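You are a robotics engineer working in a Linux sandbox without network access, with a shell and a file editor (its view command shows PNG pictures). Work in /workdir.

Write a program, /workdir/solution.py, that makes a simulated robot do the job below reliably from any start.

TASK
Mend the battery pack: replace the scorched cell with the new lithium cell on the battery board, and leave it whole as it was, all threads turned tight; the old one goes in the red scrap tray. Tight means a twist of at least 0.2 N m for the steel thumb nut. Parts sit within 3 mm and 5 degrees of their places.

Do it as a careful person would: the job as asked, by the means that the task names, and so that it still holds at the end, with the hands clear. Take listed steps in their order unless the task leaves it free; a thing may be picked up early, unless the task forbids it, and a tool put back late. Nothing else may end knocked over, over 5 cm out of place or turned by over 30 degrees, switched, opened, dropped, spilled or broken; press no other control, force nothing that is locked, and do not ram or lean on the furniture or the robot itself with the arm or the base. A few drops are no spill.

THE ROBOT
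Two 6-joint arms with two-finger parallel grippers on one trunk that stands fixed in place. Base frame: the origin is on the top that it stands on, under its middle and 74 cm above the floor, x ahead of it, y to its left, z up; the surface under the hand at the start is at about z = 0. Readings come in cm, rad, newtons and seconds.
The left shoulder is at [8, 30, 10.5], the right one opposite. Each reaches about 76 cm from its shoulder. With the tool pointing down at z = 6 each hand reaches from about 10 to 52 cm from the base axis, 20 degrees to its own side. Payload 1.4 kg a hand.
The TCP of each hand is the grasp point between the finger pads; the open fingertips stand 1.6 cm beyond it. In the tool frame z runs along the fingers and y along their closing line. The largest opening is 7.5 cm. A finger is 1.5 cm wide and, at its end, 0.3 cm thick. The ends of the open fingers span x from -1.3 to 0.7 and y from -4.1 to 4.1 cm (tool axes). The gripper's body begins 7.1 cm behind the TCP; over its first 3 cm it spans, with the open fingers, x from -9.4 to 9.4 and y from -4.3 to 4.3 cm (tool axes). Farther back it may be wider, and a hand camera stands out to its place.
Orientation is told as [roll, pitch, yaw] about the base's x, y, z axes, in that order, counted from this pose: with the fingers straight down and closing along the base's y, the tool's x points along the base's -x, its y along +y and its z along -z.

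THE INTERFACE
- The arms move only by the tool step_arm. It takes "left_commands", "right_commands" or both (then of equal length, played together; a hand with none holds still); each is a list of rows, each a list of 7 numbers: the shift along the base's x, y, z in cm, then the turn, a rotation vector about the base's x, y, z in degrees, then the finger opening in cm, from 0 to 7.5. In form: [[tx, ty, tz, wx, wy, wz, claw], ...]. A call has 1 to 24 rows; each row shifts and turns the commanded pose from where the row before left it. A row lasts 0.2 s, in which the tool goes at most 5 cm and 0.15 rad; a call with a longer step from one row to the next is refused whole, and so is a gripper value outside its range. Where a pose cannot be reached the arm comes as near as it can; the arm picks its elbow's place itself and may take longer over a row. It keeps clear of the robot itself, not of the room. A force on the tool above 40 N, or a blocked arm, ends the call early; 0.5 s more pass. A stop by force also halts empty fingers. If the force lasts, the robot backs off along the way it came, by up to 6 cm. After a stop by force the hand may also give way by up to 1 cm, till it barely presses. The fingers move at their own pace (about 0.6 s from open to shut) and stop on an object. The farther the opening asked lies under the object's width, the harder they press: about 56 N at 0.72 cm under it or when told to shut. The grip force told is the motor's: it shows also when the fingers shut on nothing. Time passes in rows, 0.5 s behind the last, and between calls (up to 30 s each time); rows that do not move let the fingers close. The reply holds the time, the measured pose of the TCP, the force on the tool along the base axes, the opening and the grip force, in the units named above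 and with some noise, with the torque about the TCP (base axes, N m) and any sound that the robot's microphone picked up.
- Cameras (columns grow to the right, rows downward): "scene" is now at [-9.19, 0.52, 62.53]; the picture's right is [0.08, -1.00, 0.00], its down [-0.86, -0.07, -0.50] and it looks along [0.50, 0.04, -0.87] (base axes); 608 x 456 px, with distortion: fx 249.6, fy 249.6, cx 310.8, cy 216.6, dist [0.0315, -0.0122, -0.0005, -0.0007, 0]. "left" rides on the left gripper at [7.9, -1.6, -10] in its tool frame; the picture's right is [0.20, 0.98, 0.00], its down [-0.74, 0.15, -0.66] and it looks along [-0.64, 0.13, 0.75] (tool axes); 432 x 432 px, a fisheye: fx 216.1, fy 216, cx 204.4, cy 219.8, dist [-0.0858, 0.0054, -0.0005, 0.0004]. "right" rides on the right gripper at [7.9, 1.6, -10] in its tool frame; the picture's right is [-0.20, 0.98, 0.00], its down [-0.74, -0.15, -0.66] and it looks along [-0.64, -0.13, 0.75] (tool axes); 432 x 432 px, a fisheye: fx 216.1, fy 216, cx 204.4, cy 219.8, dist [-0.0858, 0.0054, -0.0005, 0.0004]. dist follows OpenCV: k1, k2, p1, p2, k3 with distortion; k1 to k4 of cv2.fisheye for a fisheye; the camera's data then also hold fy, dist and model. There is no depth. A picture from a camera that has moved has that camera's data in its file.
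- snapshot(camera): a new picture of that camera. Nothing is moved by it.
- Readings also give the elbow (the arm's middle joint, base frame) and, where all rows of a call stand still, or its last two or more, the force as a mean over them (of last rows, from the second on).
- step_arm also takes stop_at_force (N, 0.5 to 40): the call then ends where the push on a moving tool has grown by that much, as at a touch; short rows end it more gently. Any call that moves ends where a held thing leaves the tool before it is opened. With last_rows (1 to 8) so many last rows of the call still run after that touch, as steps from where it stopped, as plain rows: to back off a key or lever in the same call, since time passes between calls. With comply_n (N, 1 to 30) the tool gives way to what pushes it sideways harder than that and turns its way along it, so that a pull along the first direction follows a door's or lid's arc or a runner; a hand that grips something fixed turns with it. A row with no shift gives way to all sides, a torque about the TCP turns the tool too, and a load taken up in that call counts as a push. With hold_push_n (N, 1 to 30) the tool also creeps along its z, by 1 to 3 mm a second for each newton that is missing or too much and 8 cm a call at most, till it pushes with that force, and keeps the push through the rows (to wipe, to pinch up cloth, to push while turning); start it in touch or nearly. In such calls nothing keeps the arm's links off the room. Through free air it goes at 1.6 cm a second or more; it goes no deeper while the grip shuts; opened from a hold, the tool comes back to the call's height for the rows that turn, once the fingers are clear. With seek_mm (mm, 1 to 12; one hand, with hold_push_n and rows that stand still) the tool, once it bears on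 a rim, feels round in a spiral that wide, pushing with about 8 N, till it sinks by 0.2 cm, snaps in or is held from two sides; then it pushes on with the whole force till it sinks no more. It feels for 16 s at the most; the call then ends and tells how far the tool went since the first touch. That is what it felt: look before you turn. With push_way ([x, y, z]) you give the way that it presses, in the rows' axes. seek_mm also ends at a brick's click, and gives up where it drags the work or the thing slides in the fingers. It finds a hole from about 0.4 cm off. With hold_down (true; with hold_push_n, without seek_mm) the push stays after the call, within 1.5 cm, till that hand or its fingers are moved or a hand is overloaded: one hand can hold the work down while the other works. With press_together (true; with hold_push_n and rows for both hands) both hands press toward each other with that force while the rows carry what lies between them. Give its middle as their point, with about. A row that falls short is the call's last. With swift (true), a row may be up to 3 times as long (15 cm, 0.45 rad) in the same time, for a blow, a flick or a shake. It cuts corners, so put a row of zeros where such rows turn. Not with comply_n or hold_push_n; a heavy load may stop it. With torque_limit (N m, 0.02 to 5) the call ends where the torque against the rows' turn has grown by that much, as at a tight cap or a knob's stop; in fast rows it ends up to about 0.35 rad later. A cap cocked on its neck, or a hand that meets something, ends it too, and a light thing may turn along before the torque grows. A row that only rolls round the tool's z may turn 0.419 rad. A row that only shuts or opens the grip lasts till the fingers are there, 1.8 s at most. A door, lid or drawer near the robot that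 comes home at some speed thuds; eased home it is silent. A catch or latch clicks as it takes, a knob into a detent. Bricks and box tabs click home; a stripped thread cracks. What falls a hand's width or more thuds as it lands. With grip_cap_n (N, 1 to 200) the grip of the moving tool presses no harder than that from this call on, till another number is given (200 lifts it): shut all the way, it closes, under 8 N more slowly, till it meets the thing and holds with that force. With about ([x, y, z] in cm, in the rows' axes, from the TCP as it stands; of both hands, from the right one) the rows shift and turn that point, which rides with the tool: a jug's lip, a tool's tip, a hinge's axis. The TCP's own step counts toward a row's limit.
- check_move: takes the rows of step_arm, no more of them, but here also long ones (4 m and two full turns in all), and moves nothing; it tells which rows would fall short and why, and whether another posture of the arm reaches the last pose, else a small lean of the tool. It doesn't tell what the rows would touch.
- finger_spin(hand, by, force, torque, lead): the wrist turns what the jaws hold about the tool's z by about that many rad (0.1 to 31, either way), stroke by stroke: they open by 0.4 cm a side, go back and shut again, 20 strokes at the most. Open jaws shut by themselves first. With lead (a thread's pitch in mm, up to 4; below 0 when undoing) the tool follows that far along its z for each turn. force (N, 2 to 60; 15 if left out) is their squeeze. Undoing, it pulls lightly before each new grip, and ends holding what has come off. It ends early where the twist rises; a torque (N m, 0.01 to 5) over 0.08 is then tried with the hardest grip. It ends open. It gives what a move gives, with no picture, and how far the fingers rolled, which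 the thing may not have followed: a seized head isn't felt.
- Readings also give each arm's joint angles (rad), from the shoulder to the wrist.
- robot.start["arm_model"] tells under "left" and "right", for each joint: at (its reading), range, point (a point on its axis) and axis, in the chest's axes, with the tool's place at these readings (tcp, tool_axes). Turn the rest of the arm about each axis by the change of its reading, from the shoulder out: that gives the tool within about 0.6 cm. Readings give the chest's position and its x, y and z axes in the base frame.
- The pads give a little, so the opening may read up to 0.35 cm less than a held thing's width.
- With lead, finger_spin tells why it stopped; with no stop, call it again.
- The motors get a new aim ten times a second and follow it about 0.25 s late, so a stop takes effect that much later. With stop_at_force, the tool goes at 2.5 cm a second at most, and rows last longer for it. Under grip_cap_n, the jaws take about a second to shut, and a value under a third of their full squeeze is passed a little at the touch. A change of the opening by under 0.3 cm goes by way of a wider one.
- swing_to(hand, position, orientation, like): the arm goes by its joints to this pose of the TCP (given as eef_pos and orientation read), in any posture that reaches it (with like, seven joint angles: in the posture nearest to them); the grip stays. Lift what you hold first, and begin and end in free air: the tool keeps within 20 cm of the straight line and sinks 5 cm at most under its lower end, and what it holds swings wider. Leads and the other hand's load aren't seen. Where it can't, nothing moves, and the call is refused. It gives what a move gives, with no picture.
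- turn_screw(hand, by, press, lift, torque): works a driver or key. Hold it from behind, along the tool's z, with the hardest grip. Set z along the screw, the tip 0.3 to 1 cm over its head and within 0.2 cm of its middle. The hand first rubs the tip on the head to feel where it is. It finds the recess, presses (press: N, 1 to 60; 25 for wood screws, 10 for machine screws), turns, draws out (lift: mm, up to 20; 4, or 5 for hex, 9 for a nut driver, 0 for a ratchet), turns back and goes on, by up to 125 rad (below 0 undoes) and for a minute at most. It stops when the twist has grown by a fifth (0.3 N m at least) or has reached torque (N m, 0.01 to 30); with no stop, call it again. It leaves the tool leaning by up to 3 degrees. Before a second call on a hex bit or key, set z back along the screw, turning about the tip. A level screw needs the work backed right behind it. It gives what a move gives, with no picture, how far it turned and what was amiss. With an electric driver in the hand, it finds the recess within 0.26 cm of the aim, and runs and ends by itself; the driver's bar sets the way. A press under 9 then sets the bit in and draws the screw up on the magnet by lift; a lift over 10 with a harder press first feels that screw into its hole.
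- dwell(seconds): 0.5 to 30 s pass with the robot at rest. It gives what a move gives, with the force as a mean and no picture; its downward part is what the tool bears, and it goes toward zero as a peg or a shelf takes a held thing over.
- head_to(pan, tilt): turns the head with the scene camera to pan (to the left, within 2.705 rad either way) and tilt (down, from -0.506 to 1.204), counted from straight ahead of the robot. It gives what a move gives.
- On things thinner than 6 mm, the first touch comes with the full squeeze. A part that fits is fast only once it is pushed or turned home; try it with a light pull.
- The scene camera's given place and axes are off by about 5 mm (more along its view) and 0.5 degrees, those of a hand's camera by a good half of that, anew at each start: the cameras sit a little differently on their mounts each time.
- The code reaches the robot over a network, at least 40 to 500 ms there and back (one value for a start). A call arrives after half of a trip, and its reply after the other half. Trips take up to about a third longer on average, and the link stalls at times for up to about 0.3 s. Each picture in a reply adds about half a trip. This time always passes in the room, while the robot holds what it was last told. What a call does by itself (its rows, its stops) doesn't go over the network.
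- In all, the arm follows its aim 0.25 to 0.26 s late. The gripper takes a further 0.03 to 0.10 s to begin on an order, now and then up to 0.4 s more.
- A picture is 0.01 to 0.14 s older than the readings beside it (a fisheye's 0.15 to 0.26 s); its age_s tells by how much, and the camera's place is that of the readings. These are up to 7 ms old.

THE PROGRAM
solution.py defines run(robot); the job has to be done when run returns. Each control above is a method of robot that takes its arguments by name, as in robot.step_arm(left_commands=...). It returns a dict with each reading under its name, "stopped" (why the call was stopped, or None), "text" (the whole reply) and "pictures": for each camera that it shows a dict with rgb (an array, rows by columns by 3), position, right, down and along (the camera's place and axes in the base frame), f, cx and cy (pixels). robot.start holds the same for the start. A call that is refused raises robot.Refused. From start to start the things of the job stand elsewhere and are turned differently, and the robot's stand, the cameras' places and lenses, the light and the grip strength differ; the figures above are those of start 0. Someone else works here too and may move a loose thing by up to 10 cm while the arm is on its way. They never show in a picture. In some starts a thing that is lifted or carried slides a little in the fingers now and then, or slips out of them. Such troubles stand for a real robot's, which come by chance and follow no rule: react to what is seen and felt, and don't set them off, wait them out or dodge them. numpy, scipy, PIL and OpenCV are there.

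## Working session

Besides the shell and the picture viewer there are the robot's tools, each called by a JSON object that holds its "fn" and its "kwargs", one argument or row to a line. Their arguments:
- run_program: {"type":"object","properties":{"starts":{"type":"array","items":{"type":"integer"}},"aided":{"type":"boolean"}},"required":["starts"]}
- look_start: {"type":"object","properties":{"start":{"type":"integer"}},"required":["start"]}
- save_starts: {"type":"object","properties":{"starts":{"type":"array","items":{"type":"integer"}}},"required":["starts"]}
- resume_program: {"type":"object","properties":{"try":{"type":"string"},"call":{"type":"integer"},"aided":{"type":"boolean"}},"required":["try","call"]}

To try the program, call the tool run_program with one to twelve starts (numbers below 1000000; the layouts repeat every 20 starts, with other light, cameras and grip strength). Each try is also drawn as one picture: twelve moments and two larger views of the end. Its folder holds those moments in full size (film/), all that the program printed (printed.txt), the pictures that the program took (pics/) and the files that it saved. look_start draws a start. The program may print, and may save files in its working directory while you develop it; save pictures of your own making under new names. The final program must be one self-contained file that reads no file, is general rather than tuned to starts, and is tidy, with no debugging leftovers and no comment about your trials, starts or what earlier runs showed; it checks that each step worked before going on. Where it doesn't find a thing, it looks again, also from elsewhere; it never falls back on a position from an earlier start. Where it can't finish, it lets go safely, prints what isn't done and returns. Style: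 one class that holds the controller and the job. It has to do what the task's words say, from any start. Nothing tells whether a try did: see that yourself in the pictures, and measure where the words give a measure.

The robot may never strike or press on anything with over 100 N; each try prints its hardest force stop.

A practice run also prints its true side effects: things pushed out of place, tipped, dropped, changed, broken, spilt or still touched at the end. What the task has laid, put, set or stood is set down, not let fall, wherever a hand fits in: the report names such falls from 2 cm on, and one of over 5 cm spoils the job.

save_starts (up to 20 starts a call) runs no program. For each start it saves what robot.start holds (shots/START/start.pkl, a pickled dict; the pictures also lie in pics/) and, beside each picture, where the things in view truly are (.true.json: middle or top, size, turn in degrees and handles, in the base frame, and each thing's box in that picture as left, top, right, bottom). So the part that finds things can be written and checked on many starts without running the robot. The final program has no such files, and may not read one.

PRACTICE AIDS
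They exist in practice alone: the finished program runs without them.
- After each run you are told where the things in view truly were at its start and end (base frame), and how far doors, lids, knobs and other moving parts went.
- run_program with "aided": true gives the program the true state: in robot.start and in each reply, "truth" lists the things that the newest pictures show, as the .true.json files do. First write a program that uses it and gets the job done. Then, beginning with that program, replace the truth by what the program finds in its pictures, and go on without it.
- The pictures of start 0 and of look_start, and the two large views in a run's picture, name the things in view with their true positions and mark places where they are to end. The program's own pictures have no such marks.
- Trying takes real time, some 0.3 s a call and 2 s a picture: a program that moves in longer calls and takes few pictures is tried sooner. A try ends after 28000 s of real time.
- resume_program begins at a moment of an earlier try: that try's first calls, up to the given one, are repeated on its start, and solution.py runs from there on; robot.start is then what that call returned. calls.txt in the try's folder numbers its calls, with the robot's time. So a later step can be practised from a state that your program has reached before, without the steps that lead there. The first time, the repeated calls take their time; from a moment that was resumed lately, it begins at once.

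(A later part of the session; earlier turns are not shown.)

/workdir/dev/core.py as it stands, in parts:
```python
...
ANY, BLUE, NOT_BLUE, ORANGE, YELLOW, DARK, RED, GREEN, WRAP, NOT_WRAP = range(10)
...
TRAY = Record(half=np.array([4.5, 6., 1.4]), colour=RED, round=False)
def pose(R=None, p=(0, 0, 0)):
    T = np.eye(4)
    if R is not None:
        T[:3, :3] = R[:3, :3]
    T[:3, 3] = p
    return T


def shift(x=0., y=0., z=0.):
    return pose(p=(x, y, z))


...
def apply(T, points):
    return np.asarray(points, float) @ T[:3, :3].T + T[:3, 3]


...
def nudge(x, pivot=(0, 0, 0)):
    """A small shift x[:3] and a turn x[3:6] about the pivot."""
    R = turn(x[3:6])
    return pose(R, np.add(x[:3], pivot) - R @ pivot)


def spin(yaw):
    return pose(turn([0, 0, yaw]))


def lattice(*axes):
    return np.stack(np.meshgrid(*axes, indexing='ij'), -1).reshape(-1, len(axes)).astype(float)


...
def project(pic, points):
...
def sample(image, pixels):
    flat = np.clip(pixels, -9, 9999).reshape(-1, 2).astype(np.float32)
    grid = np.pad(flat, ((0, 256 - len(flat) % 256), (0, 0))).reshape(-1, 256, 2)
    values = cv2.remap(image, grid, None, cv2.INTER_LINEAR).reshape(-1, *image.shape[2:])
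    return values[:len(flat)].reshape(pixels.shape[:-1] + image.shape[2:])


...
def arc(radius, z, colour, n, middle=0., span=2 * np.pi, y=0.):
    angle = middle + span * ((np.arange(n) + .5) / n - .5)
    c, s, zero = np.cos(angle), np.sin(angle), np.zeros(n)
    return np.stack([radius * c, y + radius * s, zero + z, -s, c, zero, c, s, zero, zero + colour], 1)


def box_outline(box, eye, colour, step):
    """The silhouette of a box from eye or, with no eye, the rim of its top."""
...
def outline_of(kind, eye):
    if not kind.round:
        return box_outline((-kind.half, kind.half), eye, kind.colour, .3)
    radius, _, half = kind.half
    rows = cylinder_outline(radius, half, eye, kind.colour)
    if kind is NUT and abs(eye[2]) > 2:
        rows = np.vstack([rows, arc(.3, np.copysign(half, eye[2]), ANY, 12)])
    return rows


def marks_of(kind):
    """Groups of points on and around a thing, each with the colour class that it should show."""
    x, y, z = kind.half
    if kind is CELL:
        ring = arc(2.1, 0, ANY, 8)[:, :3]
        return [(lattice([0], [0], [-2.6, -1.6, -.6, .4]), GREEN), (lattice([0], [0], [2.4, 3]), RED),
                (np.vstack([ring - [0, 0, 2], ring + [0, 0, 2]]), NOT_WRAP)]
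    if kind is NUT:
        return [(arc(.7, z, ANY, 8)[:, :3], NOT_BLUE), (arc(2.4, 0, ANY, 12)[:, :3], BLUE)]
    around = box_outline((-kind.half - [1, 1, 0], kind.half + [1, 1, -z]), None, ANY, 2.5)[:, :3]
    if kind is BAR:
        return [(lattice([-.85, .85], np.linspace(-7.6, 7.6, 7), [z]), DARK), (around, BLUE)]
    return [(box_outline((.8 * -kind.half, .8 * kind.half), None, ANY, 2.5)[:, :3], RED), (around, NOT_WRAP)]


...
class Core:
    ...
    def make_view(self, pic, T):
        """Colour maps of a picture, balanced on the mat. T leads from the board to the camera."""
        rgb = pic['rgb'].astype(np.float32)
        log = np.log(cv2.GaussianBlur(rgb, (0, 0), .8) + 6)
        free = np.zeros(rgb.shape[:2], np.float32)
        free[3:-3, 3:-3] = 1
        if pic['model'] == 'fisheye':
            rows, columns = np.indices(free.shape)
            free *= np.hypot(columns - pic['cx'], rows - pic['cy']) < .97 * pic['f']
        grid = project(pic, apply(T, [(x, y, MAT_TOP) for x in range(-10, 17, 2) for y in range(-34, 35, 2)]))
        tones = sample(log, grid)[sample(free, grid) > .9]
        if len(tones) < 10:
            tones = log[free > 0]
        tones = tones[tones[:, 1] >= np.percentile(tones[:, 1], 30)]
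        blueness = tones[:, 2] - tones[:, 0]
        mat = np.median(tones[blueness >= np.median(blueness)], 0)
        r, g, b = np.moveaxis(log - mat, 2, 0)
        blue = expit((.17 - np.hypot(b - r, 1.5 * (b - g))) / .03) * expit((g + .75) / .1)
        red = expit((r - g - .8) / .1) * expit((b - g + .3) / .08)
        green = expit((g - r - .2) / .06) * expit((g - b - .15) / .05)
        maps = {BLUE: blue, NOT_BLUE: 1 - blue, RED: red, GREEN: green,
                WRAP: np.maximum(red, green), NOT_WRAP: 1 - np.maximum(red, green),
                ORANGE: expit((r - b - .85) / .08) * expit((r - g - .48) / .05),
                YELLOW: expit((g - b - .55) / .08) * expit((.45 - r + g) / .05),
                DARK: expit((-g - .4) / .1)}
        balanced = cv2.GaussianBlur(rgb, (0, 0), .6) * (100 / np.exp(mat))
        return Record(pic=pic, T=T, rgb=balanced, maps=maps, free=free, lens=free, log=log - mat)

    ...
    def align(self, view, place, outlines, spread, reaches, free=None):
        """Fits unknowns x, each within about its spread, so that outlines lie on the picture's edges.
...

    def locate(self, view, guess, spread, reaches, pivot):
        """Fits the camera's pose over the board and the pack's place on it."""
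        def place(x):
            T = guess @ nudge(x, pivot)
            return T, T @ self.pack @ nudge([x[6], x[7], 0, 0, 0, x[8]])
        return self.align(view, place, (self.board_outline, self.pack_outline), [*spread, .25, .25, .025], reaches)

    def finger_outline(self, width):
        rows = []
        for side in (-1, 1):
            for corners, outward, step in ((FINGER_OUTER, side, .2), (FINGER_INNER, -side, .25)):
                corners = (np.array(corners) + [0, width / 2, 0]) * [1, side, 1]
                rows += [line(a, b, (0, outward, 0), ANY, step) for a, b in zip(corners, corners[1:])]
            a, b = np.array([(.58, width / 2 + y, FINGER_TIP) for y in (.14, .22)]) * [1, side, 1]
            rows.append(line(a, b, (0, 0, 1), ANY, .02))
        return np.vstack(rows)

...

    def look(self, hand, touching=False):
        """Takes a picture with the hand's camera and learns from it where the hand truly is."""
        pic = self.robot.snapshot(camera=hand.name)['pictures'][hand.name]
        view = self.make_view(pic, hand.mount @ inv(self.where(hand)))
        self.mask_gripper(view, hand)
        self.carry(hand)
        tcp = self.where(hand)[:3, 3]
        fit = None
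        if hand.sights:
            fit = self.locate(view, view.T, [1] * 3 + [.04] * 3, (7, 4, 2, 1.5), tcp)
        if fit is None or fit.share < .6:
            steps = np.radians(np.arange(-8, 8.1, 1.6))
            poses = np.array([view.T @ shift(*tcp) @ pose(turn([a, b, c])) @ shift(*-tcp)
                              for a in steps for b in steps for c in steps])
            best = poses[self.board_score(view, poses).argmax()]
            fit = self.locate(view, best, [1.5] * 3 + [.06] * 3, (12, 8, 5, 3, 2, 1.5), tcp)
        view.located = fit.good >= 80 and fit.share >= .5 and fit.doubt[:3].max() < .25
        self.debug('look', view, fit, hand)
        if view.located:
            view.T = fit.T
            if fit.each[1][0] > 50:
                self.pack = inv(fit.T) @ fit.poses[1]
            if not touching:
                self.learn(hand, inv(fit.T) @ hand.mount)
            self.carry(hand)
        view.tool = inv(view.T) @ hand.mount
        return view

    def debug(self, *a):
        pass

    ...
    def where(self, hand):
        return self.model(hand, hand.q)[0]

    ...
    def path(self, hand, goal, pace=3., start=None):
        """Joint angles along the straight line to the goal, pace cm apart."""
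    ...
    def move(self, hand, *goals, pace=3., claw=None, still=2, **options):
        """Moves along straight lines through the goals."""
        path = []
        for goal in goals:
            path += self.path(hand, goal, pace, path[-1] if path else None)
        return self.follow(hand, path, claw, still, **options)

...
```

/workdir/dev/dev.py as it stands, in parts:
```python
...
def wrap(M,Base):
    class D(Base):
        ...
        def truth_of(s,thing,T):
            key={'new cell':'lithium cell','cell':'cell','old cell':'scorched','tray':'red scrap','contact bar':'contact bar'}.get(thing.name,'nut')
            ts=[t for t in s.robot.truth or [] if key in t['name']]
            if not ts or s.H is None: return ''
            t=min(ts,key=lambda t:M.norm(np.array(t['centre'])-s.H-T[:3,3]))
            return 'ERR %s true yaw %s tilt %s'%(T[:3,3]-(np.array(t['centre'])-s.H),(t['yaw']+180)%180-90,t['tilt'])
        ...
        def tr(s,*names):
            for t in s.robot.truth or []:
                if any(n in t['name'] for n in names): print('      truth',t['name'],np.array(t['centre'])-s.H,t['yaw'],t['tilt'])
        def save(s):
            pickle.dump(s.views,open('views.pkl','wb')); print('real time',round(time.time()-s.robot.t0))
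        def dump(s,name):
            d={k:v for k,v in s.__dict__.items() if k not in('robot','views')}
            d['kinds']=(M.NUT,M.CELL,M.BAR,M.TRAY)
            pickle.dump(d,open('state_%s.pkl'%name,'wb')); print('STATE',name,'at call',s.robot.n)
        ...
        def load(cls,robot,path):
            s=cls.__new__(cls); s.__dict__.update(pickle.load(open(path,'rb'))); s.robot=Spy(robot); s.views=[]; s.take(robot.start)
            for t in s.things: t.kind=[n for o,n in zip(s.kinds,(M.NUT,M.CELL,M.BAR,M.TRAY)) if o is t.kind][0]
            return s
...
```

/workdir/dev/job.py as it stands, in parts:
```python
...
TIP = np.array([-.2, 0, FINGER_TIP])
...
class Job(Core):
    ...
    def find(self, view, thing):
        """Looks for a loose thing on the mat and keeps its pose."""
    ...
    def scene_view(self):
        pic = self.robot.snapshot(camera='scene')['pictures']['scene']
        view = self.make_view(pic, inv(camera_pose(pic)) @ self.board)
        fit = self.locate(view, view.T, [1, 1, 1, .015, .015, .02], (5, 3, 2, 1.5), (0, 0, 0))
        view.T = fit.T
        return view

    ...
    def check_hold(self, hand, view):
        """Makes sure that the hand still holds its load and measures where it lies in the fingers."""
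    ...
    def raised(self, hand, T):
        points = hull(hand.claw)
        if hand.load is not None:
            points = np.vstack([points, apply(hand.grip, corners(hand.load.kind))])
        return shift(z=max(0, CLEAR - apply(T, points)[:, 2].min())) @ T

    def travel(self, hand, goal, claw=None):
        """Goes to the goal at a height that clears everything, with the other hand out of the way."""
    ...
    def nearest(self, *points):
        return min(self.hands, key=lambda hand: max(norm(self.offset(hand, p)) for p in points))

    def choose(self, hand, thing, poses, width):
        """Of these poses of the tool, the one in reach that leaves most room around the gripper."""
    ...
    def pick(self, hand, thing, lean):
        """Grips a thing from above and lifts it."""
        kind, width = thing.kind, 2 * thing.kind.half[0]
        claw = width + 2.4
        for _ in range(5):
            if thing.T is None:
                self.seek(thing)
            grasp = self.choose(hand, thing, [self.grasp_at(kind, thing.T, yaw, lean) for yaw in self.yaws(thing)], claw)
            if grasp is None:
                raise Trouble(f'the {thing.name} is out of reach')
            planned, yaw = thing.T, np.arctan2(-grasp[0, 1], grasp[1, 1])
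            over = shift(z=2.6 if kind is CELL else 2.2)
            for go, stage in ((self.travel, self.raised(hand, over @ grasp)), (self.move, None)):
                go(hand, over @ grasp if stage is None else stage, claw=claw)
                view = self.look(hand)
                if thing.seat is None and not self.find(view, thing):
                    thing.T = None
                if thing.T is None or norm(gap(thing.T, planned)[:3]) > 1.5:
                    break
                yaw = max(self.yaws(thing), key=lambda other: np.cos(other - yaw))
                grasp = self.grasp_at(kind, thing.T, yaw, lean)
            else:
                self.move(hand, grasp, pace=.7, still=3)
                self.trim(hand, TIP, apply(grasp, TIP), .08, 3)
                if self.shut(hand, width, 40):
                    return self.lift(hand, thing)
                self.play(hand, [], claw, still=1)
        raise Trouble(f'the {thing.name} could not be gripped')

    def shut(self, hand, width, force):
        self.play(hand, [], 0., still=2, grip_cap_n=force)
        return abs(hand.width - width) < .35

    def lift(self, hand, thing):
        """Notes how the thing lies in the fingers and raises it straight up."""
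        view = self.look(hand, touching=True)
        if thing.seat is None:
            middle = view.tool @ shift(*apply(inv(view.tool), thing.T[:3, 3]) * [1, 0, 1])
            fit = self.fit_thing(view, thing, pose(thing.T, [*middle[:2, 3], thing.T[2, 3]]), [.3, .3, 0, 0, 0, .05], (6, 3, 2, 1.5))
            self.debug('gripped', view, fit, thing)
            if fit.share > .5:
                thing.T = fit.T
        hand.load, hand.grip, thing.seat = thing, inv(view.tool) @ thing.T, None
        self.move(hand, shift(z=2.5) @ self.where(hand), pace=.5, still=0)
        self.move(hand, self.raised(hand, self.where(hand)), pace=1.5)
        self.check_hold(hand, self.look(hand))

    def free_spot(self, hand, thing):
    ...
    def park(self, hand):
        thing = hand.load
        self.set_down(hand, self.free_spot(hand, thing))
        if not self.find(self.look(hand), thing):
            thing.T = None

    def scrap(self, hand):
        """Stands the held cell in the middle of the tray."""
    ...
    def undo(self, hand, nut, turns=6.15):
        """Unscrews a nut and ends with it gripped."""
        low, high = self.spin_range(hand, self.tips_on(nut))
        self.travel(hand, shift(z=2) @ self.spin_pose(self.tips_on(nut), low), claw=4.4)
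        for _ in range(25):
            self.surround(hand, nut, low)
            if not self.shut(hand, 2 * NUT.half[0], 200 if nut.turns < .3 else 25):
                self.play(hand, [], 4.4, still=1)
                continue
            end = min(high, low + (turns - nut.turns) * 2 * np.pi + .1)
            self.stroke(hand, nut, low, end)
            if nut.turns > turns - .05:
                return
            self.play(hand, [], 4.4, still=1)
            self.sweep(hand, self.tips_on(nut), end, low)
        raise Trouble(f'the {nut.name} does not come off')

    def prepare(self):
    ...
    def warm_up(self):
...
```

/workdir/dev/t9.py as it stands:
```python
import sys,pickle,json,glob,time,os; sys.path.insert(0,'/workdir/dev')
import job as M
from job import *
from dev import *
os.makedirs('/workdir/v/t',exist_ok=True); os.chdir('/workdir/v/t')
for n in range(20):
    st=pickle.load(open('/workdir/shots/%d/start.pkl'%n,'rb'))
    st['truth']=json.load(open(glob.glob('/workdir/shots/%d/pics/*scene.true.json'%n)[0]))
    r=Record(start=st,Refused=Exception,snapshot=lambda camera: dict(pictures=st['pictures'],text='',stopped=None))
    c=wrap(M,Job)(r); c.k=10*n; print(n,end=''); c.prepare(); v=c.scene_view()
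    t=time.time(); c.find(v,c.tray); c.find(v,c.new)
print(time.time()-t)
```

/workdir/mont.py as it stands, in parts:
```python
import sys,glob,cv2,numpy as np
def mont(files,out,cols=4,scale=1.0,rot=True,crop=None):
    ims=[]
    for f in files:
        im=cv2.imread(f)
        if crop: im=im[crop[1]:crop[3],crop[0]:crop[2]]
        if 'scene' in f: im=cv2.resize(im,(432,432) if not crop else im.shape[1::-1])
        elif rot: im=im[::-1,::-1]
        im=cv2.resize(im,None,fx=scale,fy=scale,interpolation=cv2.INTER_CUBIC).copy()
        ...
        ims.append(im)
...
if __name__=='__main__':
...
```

```bash
cd /workdir && sed -i "s/st\['truth'\]=json.load(\(.*\))$/st['truth']=json.load(\1)['things']/" dev/t9.py && python3 dev/t9.py 2>&1 | grep -v board | cut -c1-170
```

```text
   #1 snapshot {'camera': 'scene'} | None |  | w None g None F None M None t None
   find 2 tray 66 0.43 score 0.78 [ 0.84 23.79  2.4 ] tilt [ 0. -0.] yaw -179.9 ERR [-0.16 -0.21 -0.  ] true yaw 0.0 tilt 0
  NOTHING 3 new cell
   #1 snapshot {'camera': 'scene'} | None |  | w None g None F None M None t None
   find 12 tray 85 0.56 score 0.76 [ 1.11 24.15  2.4 ] tilt [-0.  0.] yaw -179.7 ERR [0.11 0.15 0.  ] true yaw 0.0 tilt 0
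  NOTHING 13 new cell
   #1 snapshot {'camera': 'scene'} | None |  | w None g None F None M None t None
   find 22 tray 68 0.45 score 0.66 [ 2.55 24.14  2.4 ] tilt [-0. -0.] yaw -179.9 ERR [ 1.55  0.14 -0.  ] true yaw 0.0 tilt 0
   find 23 new cell 60 0.85 score 0.57 [  3.05 -23.97   4.25] tilt [-0.  0.] yaw 1.2 ERR [-0.05  0.03 -0.05] true yaw 46.0 tilt 0
   #1 snapshot {'camera': 'scene'} | None |  | w None g None F None M None t None
   find 32 tray 85 0.56 score 0.77 [ 0.98 24.19  2.4 ] tilt [-0.  0.] yaw 2.6 ERR [-0.02  0.19  0.  ] true yaw 0.0 tilt 0
  NOTHING 33 new cell
   #1 snapshot {'camera': 'scene'} | None |  | w None g None F None M None t None
   find 42 tray 69 0.45 score 0.75 [ 0.86 24.32  2.4 ] tilt [-0. -0.] yaw 179.8 ERR [-0.14  0.32 -0.  ] true yaw 0.0 tilt 0
   find 43 new cell 51 0.64 score 0.45 [ -3.51 -24.94   4.25] tilt [0. 0.] yaw 0.2 ERR [ 0.09  0.06 -0.05] true yaw -76.0 tilt 0
   #1 snapshot {'camera': 'scene'} | None |  | w None g None F None M None t None
   find 52 tray 88 0.58 score 0.68 [ 0.93 24.1   2.4 ] tilt [ 0. -0.] yaw -179.2 ERR [-0.07  0.1   0.  ] true yaw 0.0 tilt 0
   find 53 new cell 47 0.64 score 0.49 [ -1.56 -28.42   4.25] tilt [ 0. -0.] yaw 0.0 ERR [ 0.04 -0.02 -0.05] true yaw 0.0 tilt 0
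   #1 snapshot {'camera': 'scene'} | None |  | w None g None F None M None t None
   find 62 tray 75 0.49 score 0.74 [ 0.97 24.28  2.4 ] tilt [ 0. -0.] yaw 179.6 ERR [-0.03  0.28  0.  ] true yaw 0.0 tilt 0
   find 63 new cell 49 0.61 score 0.4 [ -4.22 -17.42   4.25] tilt [ 0. -0.] yaw 0.0 ERR [ 0.08 -0.02 -0.05] true yaw 10.0 tilt 0
   #1 snapshot {'camera': 'scene'} | None |  | w None g None F None M None t None
   find 72 tray 65 0.43 score 0.74 [ 0.81 23.84  2.4 ] tilt [-0.  0.] yaw 179.8 ERR [-0.19 -0.16 -0.  ] true yaw 0.0 tilt 0
   find 73 new cell 50 0.68 score 0.57 [ -1.43 -27.64   4.25] tilt [-0.  0.] yaw -0.1 ERR [-0.03  0.06 -0.05] true yaw -78.0 tilt 0
   #1 snapshot {'camera': 'scene'} | None |  | w None g None F None M None t None
   find 82 tray 91 0.6 score 0.76 [ 0.9 24.1  2.4] tilt [-0.  0.] yaw 179.4 ERR [-0.1  0.1 -0. ] true yaw 0.0 tilt 0
  NOTHING 83 new cell
   #1 snapshot {'camera': 'scene'} | None |  | w None g None F None M None t None
   find 92 tray 53 0.35 score 0.74 [ 0.83 24.98  2.4 ] tilt [-0. -0.] yaw -0.2 ERR [-0.17  0.98  0.  ] true yaw 0.0 tilt 0
   find 93 new cell 42 0.52 score 0.41 [ -9.94 -19.49   4.25] tilt [-0. -0.] yaw 0.2 ERR [-0.04  0.01 -0.05] true yaw -35.0 tilt 0
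   #1 snapshot {'camera': 'scene'} | None |  | w None g None F None M None t None
   find 102 tray 62 0.41 score 0.75 [ 0.75 23.98  2.4 ] tilt [-0.  0.] yaw 2.0 ERR [-0.25 -0.02 -0.  ] true yaw 0.0 tilt 0
  NOTHING 103 new cell
   #1 snapshot {'camera': 'scene'} | None |  | w None g None F None M None t None
   find 112 tray 72 0.47 score 0.7 [ 2.86 16.31  2.4 ] tilt [-0.  0.] yaw 79.2 ERR [0.36 0.01 0.  ] true yaw 79.0 tilt 0
   find 113 new cell 46 0.57 score 0.55 [ -5.02 -18.77   4.25] tilt [-0.  0.] yaw 0.1 ERR [-0.92  0.93 -0.05] true yaw 52.0 tilt 0
   #1 snapshot {'camera': 'scene'} | None |  | w None g None F None M None t None
   find 122 tray 90 0.59 score 0.77 [ 0.88 24.13  2.4 ] tilt [ 0. -0.] yaw -180.0 ERR [-0.12  0.13 -0.  ] true yaw 0.0 tilt 0
   find 123 new cell 42 0.72 score 0.57 [ 7.61 -1.24  4.25] tilt [ 0. -0.] yaw 0.1 ERR [-0.49  0.16 -0.05] true yaw 55.0 tilt 0
   #1 snapshot {'camera': 'scene'} | None |  | w None g None F None M None t None
   find 132 tray 66 0.43 score 0.73 [ 0.85 23.86  2.4 ] tilt [ 0. -0.] yaw -0.0 ERR [-0.15 -0.14 -0.  ] true yaw 0.0 tilt 0
  NOTHING 133 new cell
   #1 snapshot {'camera': 'scene'} | None |  | w None g None F None M None t None
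   find 142 tray 51 0.34 score 0.75 [ 0.77 24.51  2.4 ] tilt [-0.  0.] yaw 0.8 ERR [-0.23  0.51 -0.  ] true yaw 0.0 tilt 0
  NOTHING 143 new cell
   #1 snapshot {'camera': 'scene'} | None |  | w None g None F None M None t None
   find 152 tray 67 0.44 score 0.77 [ 0.8  23.82  2.4 ] tilt [-0.  0.] yaw -179.8 ERR [-0.2  -0.18  0.  ] true yaw 0.0 tilt 0
  NOTHING 153 new cell
   #1 snapshot {'camera': 'scene'} | None |  | w None g None F None M None t None
   find 162 tray 65 0.43 score 0.72 [ 0.74 24.02  2.4 ] tilt [-0.  0.] yaw 0.3 ERR [-0.26  0.02 -0.  ] true yaw 0.0 tilt 0
  NOTHING 163 new cell
   #1 snapshot {'camera': 'scene'} | None |  | w None g None F None M None t None
   find 172 tray 75 0.49 score 0.75 [ 0.86 24.1   2.4 ] tilt [ 0. -0.] yaw -179.5 ERR [-0.14  0.1  -0.  ] true yaw 0.0 tilt 0
   find 173 new cell 42 0.52 score 0.47 [-11.95  -1.18   4.25] tilt [ 0. -0.] yaw -1.9 ERR [-1.25  0.52 -0.05] true yaw 73.0 tilt 0
   #1 snapshot {'camera': 'scene'} | None |  | w None g None F None M None t None
   find 182 tray 72 0.47 score 0.69 [ 2.54 16.22  2.4 ] tilt [-0.  0.] yaw 92.4 ERR [ 0.34 -0.18 -0.  ] true yaw -88.0 tilt 0
   find 183 new cell 32 0.4 score 0.44 [ -6.32 -24.11   4.25] tilt [-0.  0.] yaw -0.1 ERR [-1.02  0.89 -0.05] true yaw -14.0 tilt 0
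   #1 snapshot {'camera': 'scene'} | None |  | w None g None F None M None t None
   find 192 tray 67 0.44 score 0.7 [ 0.83 23.85  2.4 ] tilt [ 0. -0.] yaw -0.2 ERR [-0.17 -0.15 -0.  ] true yaw 0.0 tilt 0
   find 193 new cell 65 0.81 score 0.53 [  8.33 -22.22   4.25] tilt [ 0. -0.] yaw -0.6 ERR [ 0.03 -0.02 -0.05] true yaw -78.0 tilt 0
0.4171581268310547
```

```bash
cd /workdir && cat > dev/t10.py <<'E'
import sys,pickle,json,glob,time,os,io,contextlib; sys.path.insert(0,'/workdir/dev')
import job as M
from job import *
from dev import *
os.chdir('/workdir/v/t'); ims=[]
for n in range(20):
    st=pickle.load(open('/workdir/shots/%d/start.pkl'%n,'rb'))
    st['truth']=json.load(open(glob.glob('/workdir/shots/%d/pics/*scene.true.json'%n)[0]))['things']
    r=Record(start=st,Refused=Exception,snapshot=lambda camera: dict(pictures=st['pictures'],text='',stopped=None))
    with contextlib.redirect_stdout(io.StringIO()):
        c=wrap(M,Job)(r); c.pics=False; c.prepare(); v=c.scene_view()
    new=[np.array(t['centre'])-c.H for t in st['truth'] if t['name']=='lithium cell' and t['centre'][2]<5]
    tray=[np.array(t['centre'])-c.H for t in st['truth'] if t['name']=='red scrap tray'][0]
    def col(p):
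        r,g,b=sample(v.log,project(v.pic,apply(v.T,np.array([p]))))[0]; return '[%5.2f %5.2f %5.2f]'%(r-g,b-g,g)
    if not new: print(n,'unseen'); continue
    p=new[0]; print('%2d'%n,p[:2],'green',col(p+[0,0,-2]),col(p+[0,0,0]),'red',col(p+[0,0,2.2]),col(p+[0,0,3]),'tray',col(tray+[0,0,-1]),col(tray+[3,3,-1]),col(tray+[-3,-3,-1]))
    u=project(v.pic,apply(v.T,p)).astype(int); im=v.pic['rgb'][u[1]-20:u[1]+20,u[0]-20:u[0]+20,::-1]
    ims.append(cv2.resize(im,None,fx=4,fy=4,interpolation=cv2.INTER_CUBIC))
while len(ims)%7: ims.append(ims[0]*0)
cv2.imwrite('/workdir/v/a.png',np.vstack([np.hstack(ims[i:i+7]) for i in range(0,len(ims),7)]))
E
python3 dev/t10.py
```

```text
 0 [  4.6 -12.3] green [-0.79 -0.28 -0.33] [-0.42 -0.30 -0.22] red [ 0.72 -0.13 -0.25] [ 0.55 -0.12  0.08] tray [ 1.15 -0.16 -0.62] [ 1.07 -0.14 -0.75] [ 1.12 -0.12 -0.86]
 1 [  9.7 -14. ] green [-0.79 -0.33 -0.50] [-0.41 -0.31 -0.44] red [ 0.66 -0.13 -0.28] [ 0.60 -0.13 -0.17] tray [ 1.20 -0.17 -0.71] [ 1.09 -0.17 -0.75] [ 1.15 -0.15 -0.76]
 2 [  3.1 -24. ] green [-0.97 -0.32 -0.56] [-0.84 -0.34 -0.36] red [ 0.91 -0.11 -0.59] [ 0.59 -0.12 -0.21] tray [ 1.21 -0.17 -0.67] [ 1.11 -0.15 -0.76] [ 1.26 -0.17 -0.80]
 3 [-7.4 -6.2] green [-0.83 -0.28  0.01] [ 0.07 -0.25 -0.19] red [ 0.57 -0.12  0.08] [ 0.42 -0.13  0.35] tray [ 1.12 -0.16 -0.51] [ 1.04 -0.14 -0.58] [ 1.09 -0.12 -0.66]
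 4 [ -3.6 -25. ] green [-0.99 -0.32 -0.37] [-0.57 -0.32 -0.36] red [ 0.80 -0.15 -0.45] [ 0.54 -0.13 -0.13] tray [ 1.23 -0.17 -0.67] [ 1.12 -0.16 -0.80] [ 1.22 -0.12 -0.93]
 5 [ -1.6 -28.4] green [-0.99 -0.31 -0.33] [-0.80 -0.34 -0.20] red [ 0.87 -0.12 -0.53] [ 0.50 -0.12 -0.02] tray [ 1.21 -0.17 -0.49] [ 1.14 -0.16 -0.62] [ 1.21 -0.18 -0.57]
 6 [ -4.3 -17.4] green [-0.91 -0.30 -0.07] [-0.36 -0.28 -0.15] red [ 0.73 -0.11 -0.26] [ 0.50 -0.12  0.21] tray [ 1.24 -0.18 -0.75] [ 1.18 -0.15 -0.85] [ 1.22 -0.14 -0.86]
 7 [ -1.4 -27.7] green [-1.21 -0.37 -0.23] [-0.85 -0.37 -0.09] red [ 0.96 -0.14 -0.49] [ 0.54 -0.15 -0.03] tray [ 1.27 -0.17 -0.78] [ 1.34 -0.17 -1.23] [ 1.21 -0.18 -0.84]
 8 [ 2.  12.3] green [-0.85 -0.27  0.14] [-0.39 -0.26  0.11] red [ 0.75 -0.12 -0.06] [ 0.50 -0.12  0.32] tray [ 1.21 -0.16 -0.62] [ 1.14 -0.17 -0.73] [ 1.14 -0.14 -0.64]
 9 [ -9.9 -19.5] green [-0.92 -0.30 -0.10] [ 0.13 -0.29 -0.38] red [ 0.57 -0.12  0.14] [ 0.40 -0.11  0.57] tray [ 1.08 -0.16 -0.54] [ 0.86 -0.14 -0.55] [ 1.06 -0.13 -0.72]
10 [ -6.4 -14.1] green [-0.94 -0.32 -0.14] [-0.30 -0.30 -0.20] red [ 0.62 -0.13 -0.03] [ 0.43 -0.12  0.30] tray [ 1.22 -0.19 -0.75] [ 1.21 -0.18 -1.08] [ 1.21 -0.16 -1.03]
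11 [ -4.1 -19.7] green [-0.93 -0.31 -0.28] [-0.53 -0.32 -0.25] red [ 0.78 -0.10 -0.35] [ 0.40 -0.11  0.32] tray [ 1.04 -0.15 -0.44] [ 0.91 -0.13 -0.51] [ 1.06 -0.16 -0.75]
12 [ 8.1 -1.4] green [-0.83 -0.29 -0.23] [-0.53 -0.30 -0.08] red [ 0.83 -0.15 -0.23] [ 0.53 -0.14  0.12] tray [ 1.20 -0.18 -0.61] [ 1.14 -0.17 -0.75] [ 1.17 -0.14 -0.68]
13 [-8.9 -0.7] green [-0.85 -0.32  0.03] [ 0.22 -0.30 -0.32] red [ 0.56 -0.11  0.22] [ 0.39 -0.11  0.55] tray [ 1.10 -0.17 -0.65] [ 0.94 -0.15 -0.75] [ 1.05 -0.16 -0.73]
14 [ 7.7 -5.9] green [-0.58 -0.27 -0.39] [-0.50 -0.31 -0.29] red [ 0.79 -0.13 -0.36] [ 0.53 -0.13  0.06] tray [ 1.10 -0.17 -0.63] [ 0.97 -0.15 -0.74] [ 1.10 -0.14 -0.84]
15 [ -9.7 -23.7] green [-0.98 -0.30 -0.20] [-0.20 -0.30 -0.24] red [ 0.61 -0.13 -0.02] [ 0.45 -0.13  0.24] tray [ 1.12 -0.18 -0.60] [ 0.91 -0.15 -0.70] [ 1.16 -0.16 -0.94]
16 [ -0.3 -14.9] green [-0.90 -0.33 -0.18] [-0.39 -0.31 -0.23] red [ 0.71 -0.11 -0.26] [ 0.49 -0.10  0.15] tray [ 1.02 -0.14 -0.48] [ 0.82 -0.11 -0.59] [ 1.06 -0.14 -0.75]
17 [-10.7  -1.7] green [-0.95 -0.34 -0.08] [ 0.01 -0.32 -0.30] red [ 0.53 -0.14  0.14] [ 0.30 -0.16  0.51] tray [ 1.15 -0.16 -0.65] [ 1.13 -0.15 -0.82] [ 1.23 -0.13 -0.89]
18 [ -5.3 -25. ] green [-0.89 -0.31 -0.28] [-0.19 -0.29 -0.37] red [ 0.65 -0.12 -0.18] [ 0.41 -0.12  0.29] tray [ 1.01 -0.14 -0.57] [ 0.87 -0.13 -0.57] [ 1.14 -0.15 -0.87]
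19 [  8.3 -22.2] green [-0.96 -0.32 -0.18] [-0.85 -0.33 -0.07] red [ 0.89 -0.14 -0.41] [ 0.60 -0.13 -0.13] tray [ 1.05 -0.15 -0.56] [ 0.91 -0.14 -0.71] [ 1.09 -0.15 -0.75]
```

View /workdir/v/a.png

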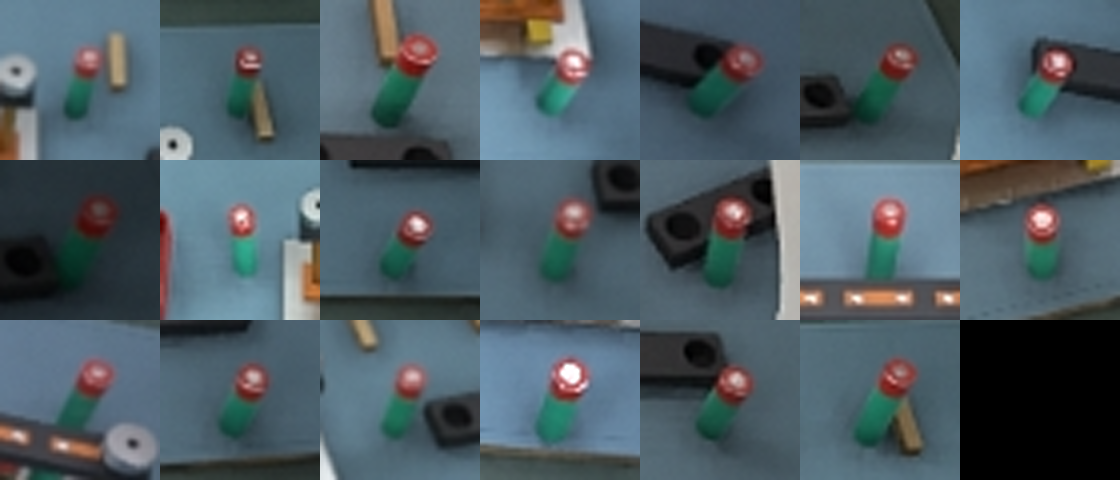

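```bash
cd /workdir && python3 - <<'E'
s=open('dev/core.py').read()
s=s.replace("red = expit((r - g - .8) / .1) * expit((b - g + .3) / .08)","red = expit((r - g - .48) / .06) * expit((b - g + .32) / .04)")
s=s.replace("green = expit((g - r - .2) / .06) * expit((g - b - .15) / .05)","green = expit((g - r - .2) / .06) * expit((g - b - .13) / .03)")
s=s.replace("""        return [(lattice([0], [0], [-2.6, -1.6, -.6, .4]), GREEN), (lattice([0], [0], [2.4, 3]), RED),
""","""        return [(lattice([0], [0], [-3.1, -2.4, -1.7, -1]), GREEN), (arc(.6, 2.6, ANY, 6)[:, :3], RED),
""")
s=s.replace("(box_outline((.8 * -kind.half, .8 * kind.half), None, ANY, 2.5)[:, :3], RED)","(box_outline((.9 * -kind.half, .9 * kind.half), None, ANY, 2.5)[:, :3], RED)")
open('dev/core.py','w').write(s)
E
python3 dev/t9.py 2>&1 | grep -v "board\|snapshot" | sed -E 's/tilt \[[^]]*\]//; s/ +/ /g' | cut -c1-110 | paste - -; python3 mont.py v/a.png 2 0.55 v/t/d002_find.jpg v/t/d142_find.jpg >/dev/null; python3 - <<'E'
import cv2,numpy as np
a=[cv2.imread('/workdir/v/t/d%03d_find.jpg'%k) for k in (2,142)]
cv2.imwrite('/workdir/v/a.png',np.hstack([cv2.resize(i[300:480,360:600],None,fx=2.5,fy=2.5) for i in a]))
E
```

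```text
 find 2 tray 67 0.44 score 0.78 [ 0.83 23.79 2.4 ] yaw -180.0 ERR [-0.17 -0.21 0. ] true yaw 0.0 tilt 0	 find 3 new cell 53 0.66 score 0.77 [ 4.72 -12.34 4.25] yaw -0.3 ERR [ 0.12 -0.04 -0.05] true yaw -6.0 tilt 0
 find 12 tray 85 0.56 score 0.77 [ 1.13 24.15 2.4 ] yaw -180.0 ERR [ 0.13 0.15 -0. ] true yaw 0.0 tilt 0	 find 13 new cell 52 0.65 score 0.79 [ 9.76 -14.04 4.25] yaw 0.0 ERR [ 0.06 -0.04 -0.05] true yaw -62.0 tilt 0
 find 22 tray 70 0.46 score 0.72 [ 0.9 24.28 2.4 ] yaw 0.1 ERR [-0.1 0.28 -0. ] true yaw 0.0 tilt 0	 find 23 new cell 76 0.95 score 0.88 [ 3.16 -24.02 4.25] yaw 1.7 ERR [ 0.06 -0.02 -0.05] true yaw 46.0 tilt 0
 find 32 tray 90 0.59 score 0.81 [ 1.02 24.17 2.4 ] yaw -177.1 ERR [ 0.02 0.17 -0. ] true yaw 0.0 tilt 0	 find 33 new cell 64 0.8 score 0.65 [-7.34 -6.15 4.25] yaw 0.0 ERR [ 0.06 0.05 -0.05] true yaw -46.0 tilt 0
 find 42 tray 72 0.47 score 0.79 [ 0.86 24.33 2.4 ] yaw 179.7 ERR [-0.14 0.33 -0. ] true yaw 0.0 tilt 0	 find 43 new cell 69 0.86 score 0.82 [ -3.52 -24.97 4.25] yaw -0.0 ERR [ 0.08 0.03 -0.05] true yaw -76.0 tilt 
 find 52 tray 87 0.57 score 0.75 [ 0.95 24.08 2.4 ] yaw -178.9 ERR [-0.05 0.08 -0. ] true yaw 0.0 tilt 0	 find 53 new cell 56 0.74 score 0.71 [ -1.54 -28.43 4.25] yaw -0.1 ERR [ 0.06 -0.03 -0.05] true yaw 0.0 tilt 0
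 find 62 tray 73 0.48 score 0.72 [ 0.97 24.28 2.4 ] yaw -0.4 ERR [-0.03 0.28 0. ] true yaw 0.0 tilt 0	 find 63 new cell 65 0.81 score 0.78 [ -4.2 -17.43 4.25] yaw -0.0 ERR [ 0.1 -0.03 -0.05] true yaw 10.0 tilt 0
 find 72 tray 68 0.45 score 0.79 [ 0.8 23.87 2.4 ] yaw 179.5 ERR [-0.2 -0.13 -0. ] true yaw 0.0 tilt 0	 find 73 new cell 63 0.89 score 0.84 [ -1.38 -27.69 4.25] yaw 0.0 ERR [ 0.02 0.01 -0.05] true yaw -78.0 tilt 0
 find 82 tray 94 0.62 score 0.78 [ 0.9 24.09 2.4 ] yaw 179.5 ERR [-0.1 0.09 -0. ] true yaw 0.0 tilt 0	 find 83 new cell 57 0.71 score 0.76 [ 2.06 12.39 4.25] yaw 0.0 ERR [ 0.06 0.09 -0.05] true yaw 20.0 tilt 0
 find 92 tray 68 0.45 score 0.8 [ 0.82 23.87 2.4 ] yaw -179.9 ERR [-0.18 -0.13 -0. ] true yaw 0.0 tilt 0	 find 93 new cell 45 0.56 score 0.67 [ -9.93 -19.51 4.25] yaw -0.0 ERR [-0.03 -0.01 -0.05] true yaw -35.0 tilt
 find 102 tray 69 0.45 score 0.81 [ 0.76 24.2 2.4 ] yaw -179.1 ERR [-0.24 0.2 0. ] true yaw 0.0 tilt 0	 find 103 new cell 48 0.6 score 0.71 [ -6.35 -14.14 4.25] yaw 0.1 ERR [ 0.05 -0.04 -0.05] true yaw 31.0 tilt 0
 find 112 tray 77 0.51 score 0.8 [ 2.86 16.3 2.4 ] yaw 79.2 ERR [ 0.36 -0. -0. ] true yaw 79.0 tilt 0	 find 113 new cell 61 0.76 score 0.7 [ -4.03 -19.73 4.25] yaw -0.0 ERR [ 0.07 -0.03 -0.05] true yaw 52.0 tilt 
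 find 122 tray 91 0.6 score 0.83 [ 0.89 24.13 2.4 ] yaw 179.9 ERR [-0.11 0.13 0. ] true yaw 0.0 tilt 0	 find 123 new cell 65 0.97 score 0.82 [ 8.13 -1.34 4.25] yaw -0.0 ERR [ 0.03 0.06 -0.05] true yaw 55.0 tilt 0
 find 132 tray 72 0.47 score 0.82 [ 0.84 23.86 2.4 ] yaw 179.9 ERR [-0.16 -0.14 -0. ] true yaw 0.0 tilt 0	 find 133 new cell 43 0.54 score 0.64 [-8.92 -0.68 4.25] yaw 0.0 ERR [-0.02 0.02 -0.05] true yaw 38.0 tilt 0
 find 142 tray 73 0.48 score 0.84 [ 0.78 23.94 2.4 ] yaw -179.7 ERR [-0.22 -0.06 0. ] true yaw 0.0 tilt 0	 find 143 new cell 59 0.94 score 0.81 [ 7.71 -5.86 4.25] yaw -0.1 ERR [ 0.01 0.04 -0.05] true yaw -74.0 tilt 0
 find 152 tray 67 0.44 score 0.82 [ 0.8 23.82 2.4 ] yaw -179.7 ERR [-0.2 -0.18 -0. ] true yaw 0.0 tilt 0	 find 153 new cell 48 0.6 score 0.76 [ -9.63 -23.76 4.25] yaw 0.1 ERR [ 0.07 -0.06 -0.05] true yaw 44.0 tilt 0
 find 162 tray 65 0.43 score 0.89 [ 0.75 23.99 2.4 ] yaw -179.8 ERR [-0.25 -0.01 -0. ] true yaw 0.0 tilt 0	 find 163 new cell 57 0.71 score 0.68 [ -0.67 -14.59 4.25] yaw 2.3 ERR [-0.37 0.31 -0.05] true yaw 10.0 tilt 0
 find 172 tray 77 0.51 score 0.8 [ 0.86 24.11 2.4 ] yaw -179.6 ERR [-0.14 0.11 -0. ] true yaw 0.0 tilt 0	 find 173 new cell 62 0.78 score 0.62 [-10.7 -1.62 4.25] yaw 0.1 ERR [-0. 0.08 -0.05] true yaw 73.0 tilt 0
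 find 182 tray 74 0.49 score 0.71 [ 1.96 16.88 2.4 ] yaw 90.3 ERR [-0.24 0.48 -0. ] true yaw -88.0 tilt 0	 find 183 new cell 52 0.65 score 0.71 [ -5.24 -25.02 4.25] yaw -0.0 ERR [ 0.06 -0.02 -0.05] true yaw -14.0 til
 find 192 tray 81 0.53 score 0.83 [ 0.82 23.83 2.4 ] yaw -180.0 ERR [-0.18 -0.17 0. ] true yaw 0.0 tilt 0	 find 193 new cell 76 0.95 score 0.81 [ 8.36 -22.24 4.25] yaw -0.2 ERR [ 0.06 -0.04 -0.05] true yaw -78.0 tilt
0.6670835018157959	
```

View /workdir/v/a.png

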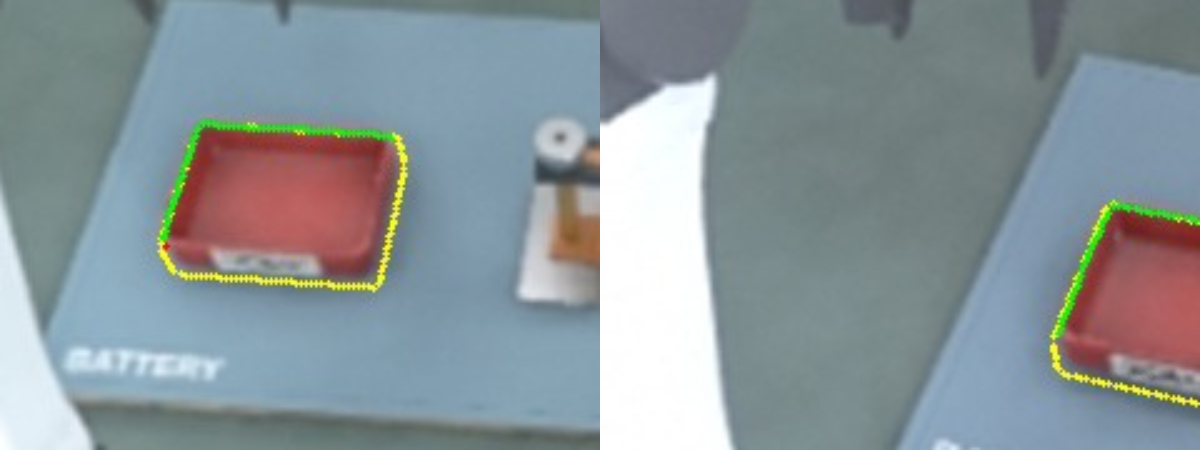

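```bash
cd /workdir && python3 - <<'E'
s=open('dev/core.py').read()
s=s.replace("""        return box_outline((-kind.half, kind.half), eye, kind.colour, .3)
""","""        rows = box_outline((-kind.half, kind.half), eye, kind.colour, .3)
        if kind is TRAY:    # it narrows toward its foot
            rows[:, :2] *= 1 - .035 * (kind.half[2] - rows[:, 2:3])
        return rows
""")
old=s[s.index("    def locate("):s.index("    def finger_outline(")]
s=s.replace(old,'''    def locate(self, view, guess, spread, reaches, pivot, rise=0.):
        """Fits the camera's pose over the board and the pack's place on it; the pack may have risen a little."""
        def place(x):
            T = guess @ nudge(x, pivot)
            return T, T @ self.pack @ nudge(x[6:])
        return self.align(view, place, (self.board_outline, self.pack_outline),
                          [*spread, .25, .25, rise, rise / 8, rise / 8, .025], reaches)

''')
s=s.replace("def look(self, hand, touching=False):","def look(self, hand, touching=False, rise=0.):")
s=s.replace("(7, 4, 2, 1.5), tcp)","(7, 4, 2, 1.5), tcp, rise)").replace("(12, 8, 5, 3, 2, 1.5), tcp)","(12, 8, 5, 3, 2, 1.5), tcp, rise)")
s=s.replace("""        if view.located:
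            view.T = fit.T
            if fit.each[1][0] > 50:
                self.pack = inv(fit.T) @ fit.poses[1]
""","""        view.pack = self.pack
        if view.located:
            view.T = fit.T
            if fit.each[1][0] > 50:
                view.pack = inv(fit.T) @ fit.poses[1]
                self.pack = self.pack if rise else view.pack
""")
open('dev/core.py','w').write(s)
s=open('dev/job.py').read()
s=s.replace("""        hand.load, hand.grip, thing.seat = thing, inv(view.tool) @ thing.T, None
        self.move(hand, shift(z=2.5) @ self.where(hand), pace=.5, still=0)
        self.move(hand, self.raised(hand, self.where(hand)), pace=1.5)
        self.check_hold(hand, self.look(hand))
""","""        start, seat = self.where(hand), thing.seat
        hand.load, hand.grip, thing.seat = thing, inv(view.tool) @ thing.T, None
        if seat is not None:
            self.move(hand, shift(z=1.) @ start, pace=.35)
            view = self.look(hand, touching=True, rise=.3)
            risen = (inv(view.pack) @ view.tool @ hand.grip)[2, 3] - seat[2, 3]
            self.debug('risen', risen, view.pack[2], hand.force, hand.moment)
            if risen < .35:
                self.move(hand, start, pace=.35)
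                hand.load, thing.seat = None, seat
                return False
        self.move(hand, shift(z=2.5) @ start, pace=.5, still=0)
        self.move(hand, self.raised(hand, self.where(hand)), pace=1.5)
        self.check_hold(hand, self.look(hand))
        return True
""")
s=s.replace("""                if self.shut(hand, width, 40):
                    return self.lift(hand, thing)
""","""                if self.shut(hand, width, 40) and self.lift(hand, thing):
                    return
""")
s=s.replace("""            if nut.turns > turns - .05:
                return
""","""            if nut.turns > turns - .05:
                if self.lift(hand, nut):
                    return
                turns += .2
""")
open('dev/job.py','w').write(s)
E
python3 dev/t9.py 2>&1 | grep tray | sed -E 's/tilt \[[^]]*\]//; s/ +/ /g' | cut -c1-100 | head -4
cat > solution.py <<'E'
import sys; sys.path.insert(0,'/workdir/dev')
import job as M
from job import *
from dev import *
def run(robot):
    c=wrap(M,Job)(robot)
    try: go(c)
    finally: c.save()
def go(c):
    c.prepare(); v=c.scene_view(); c.find(v,c.tray); c.find(v,c.new); c.warm_up(); c.dump('warm')
    odd=int(round(c.H[0]))%2
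    for nut,turns in zip(c.nuts,(5.5,6.15) if odd else (6.0,6.3)):
        h=c.nearest(nut.T[:3,3]); print('NUT',nut.name,h.name)
        c.undo(h,nut,turns); c.dump(nut.name[0]+'off'); c.park(h); c.tr('nut'); c.dump(nut.name[0]+'parked')
    h=c.nearest(c.bar.T[:3,3]); c.pick(h,c.bar,.25); c.dump('baroff'); c.park(h); c.tr('bar'); c.dump('barparked')
    old=c.cells[2]; old.name='old cell'
    h=c.nearest(c.tray.T[:3,3]); c.pick(h,old,.44); c.dump('oldoff'); c.scrap(h); c.tr('scorched'); c.dump('scrapped')
    slot=c.pack@shift(0,-1.2,5.45)
    h=c.nearest(c.new.T[:3,3],slot[:3,3]); c.pick(h,c.new,.35); c.dump('newup')
    tool=c.choose(h,c.new,[shift(z=7)@slot@shift(*-TIP*0)@pose(spin(y)@inv(spin(np.arctan2(-(c.new.T@inv(h.grip))[0,1],(c.new.T@inv(h.grip))[1,1])))@pose(c.new.T))@inv(h.grip) for y in (np.pi/2,-np.pi/2)],2.)
    c.travel(h,tool); c.check_hold(h,c.look(h)); c.dump('newover')
E
```

```text
 find 2 tray 117 0.77 score 0.78 [ 0.86 23.77 2.4 ] yaw 179.9 ERR [-0.14 -0.23 0. ] true yaw 0.0 til
 find 12 tray 122 0.8 score 0.77 [ 1.1 23.83 2.4 ] yaw 179.2 ERR [ 0.1 -0.17 0. ] true yaw 0.0 tilt 
 find 22 tray 109 0.72 score 0.72 [ 0.91 23.82 2.4 ] yaw 0.1 ERR [-0.09 -0.18 -0. ] true yaw 0.0 til
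 find 32 tray 108 0.71 score 0.81 [ 0.93 23.9 2.4 ] yaw 179.9 ERR [-0.07 -0.1 0. ] true yaw 0.0 tilt
```

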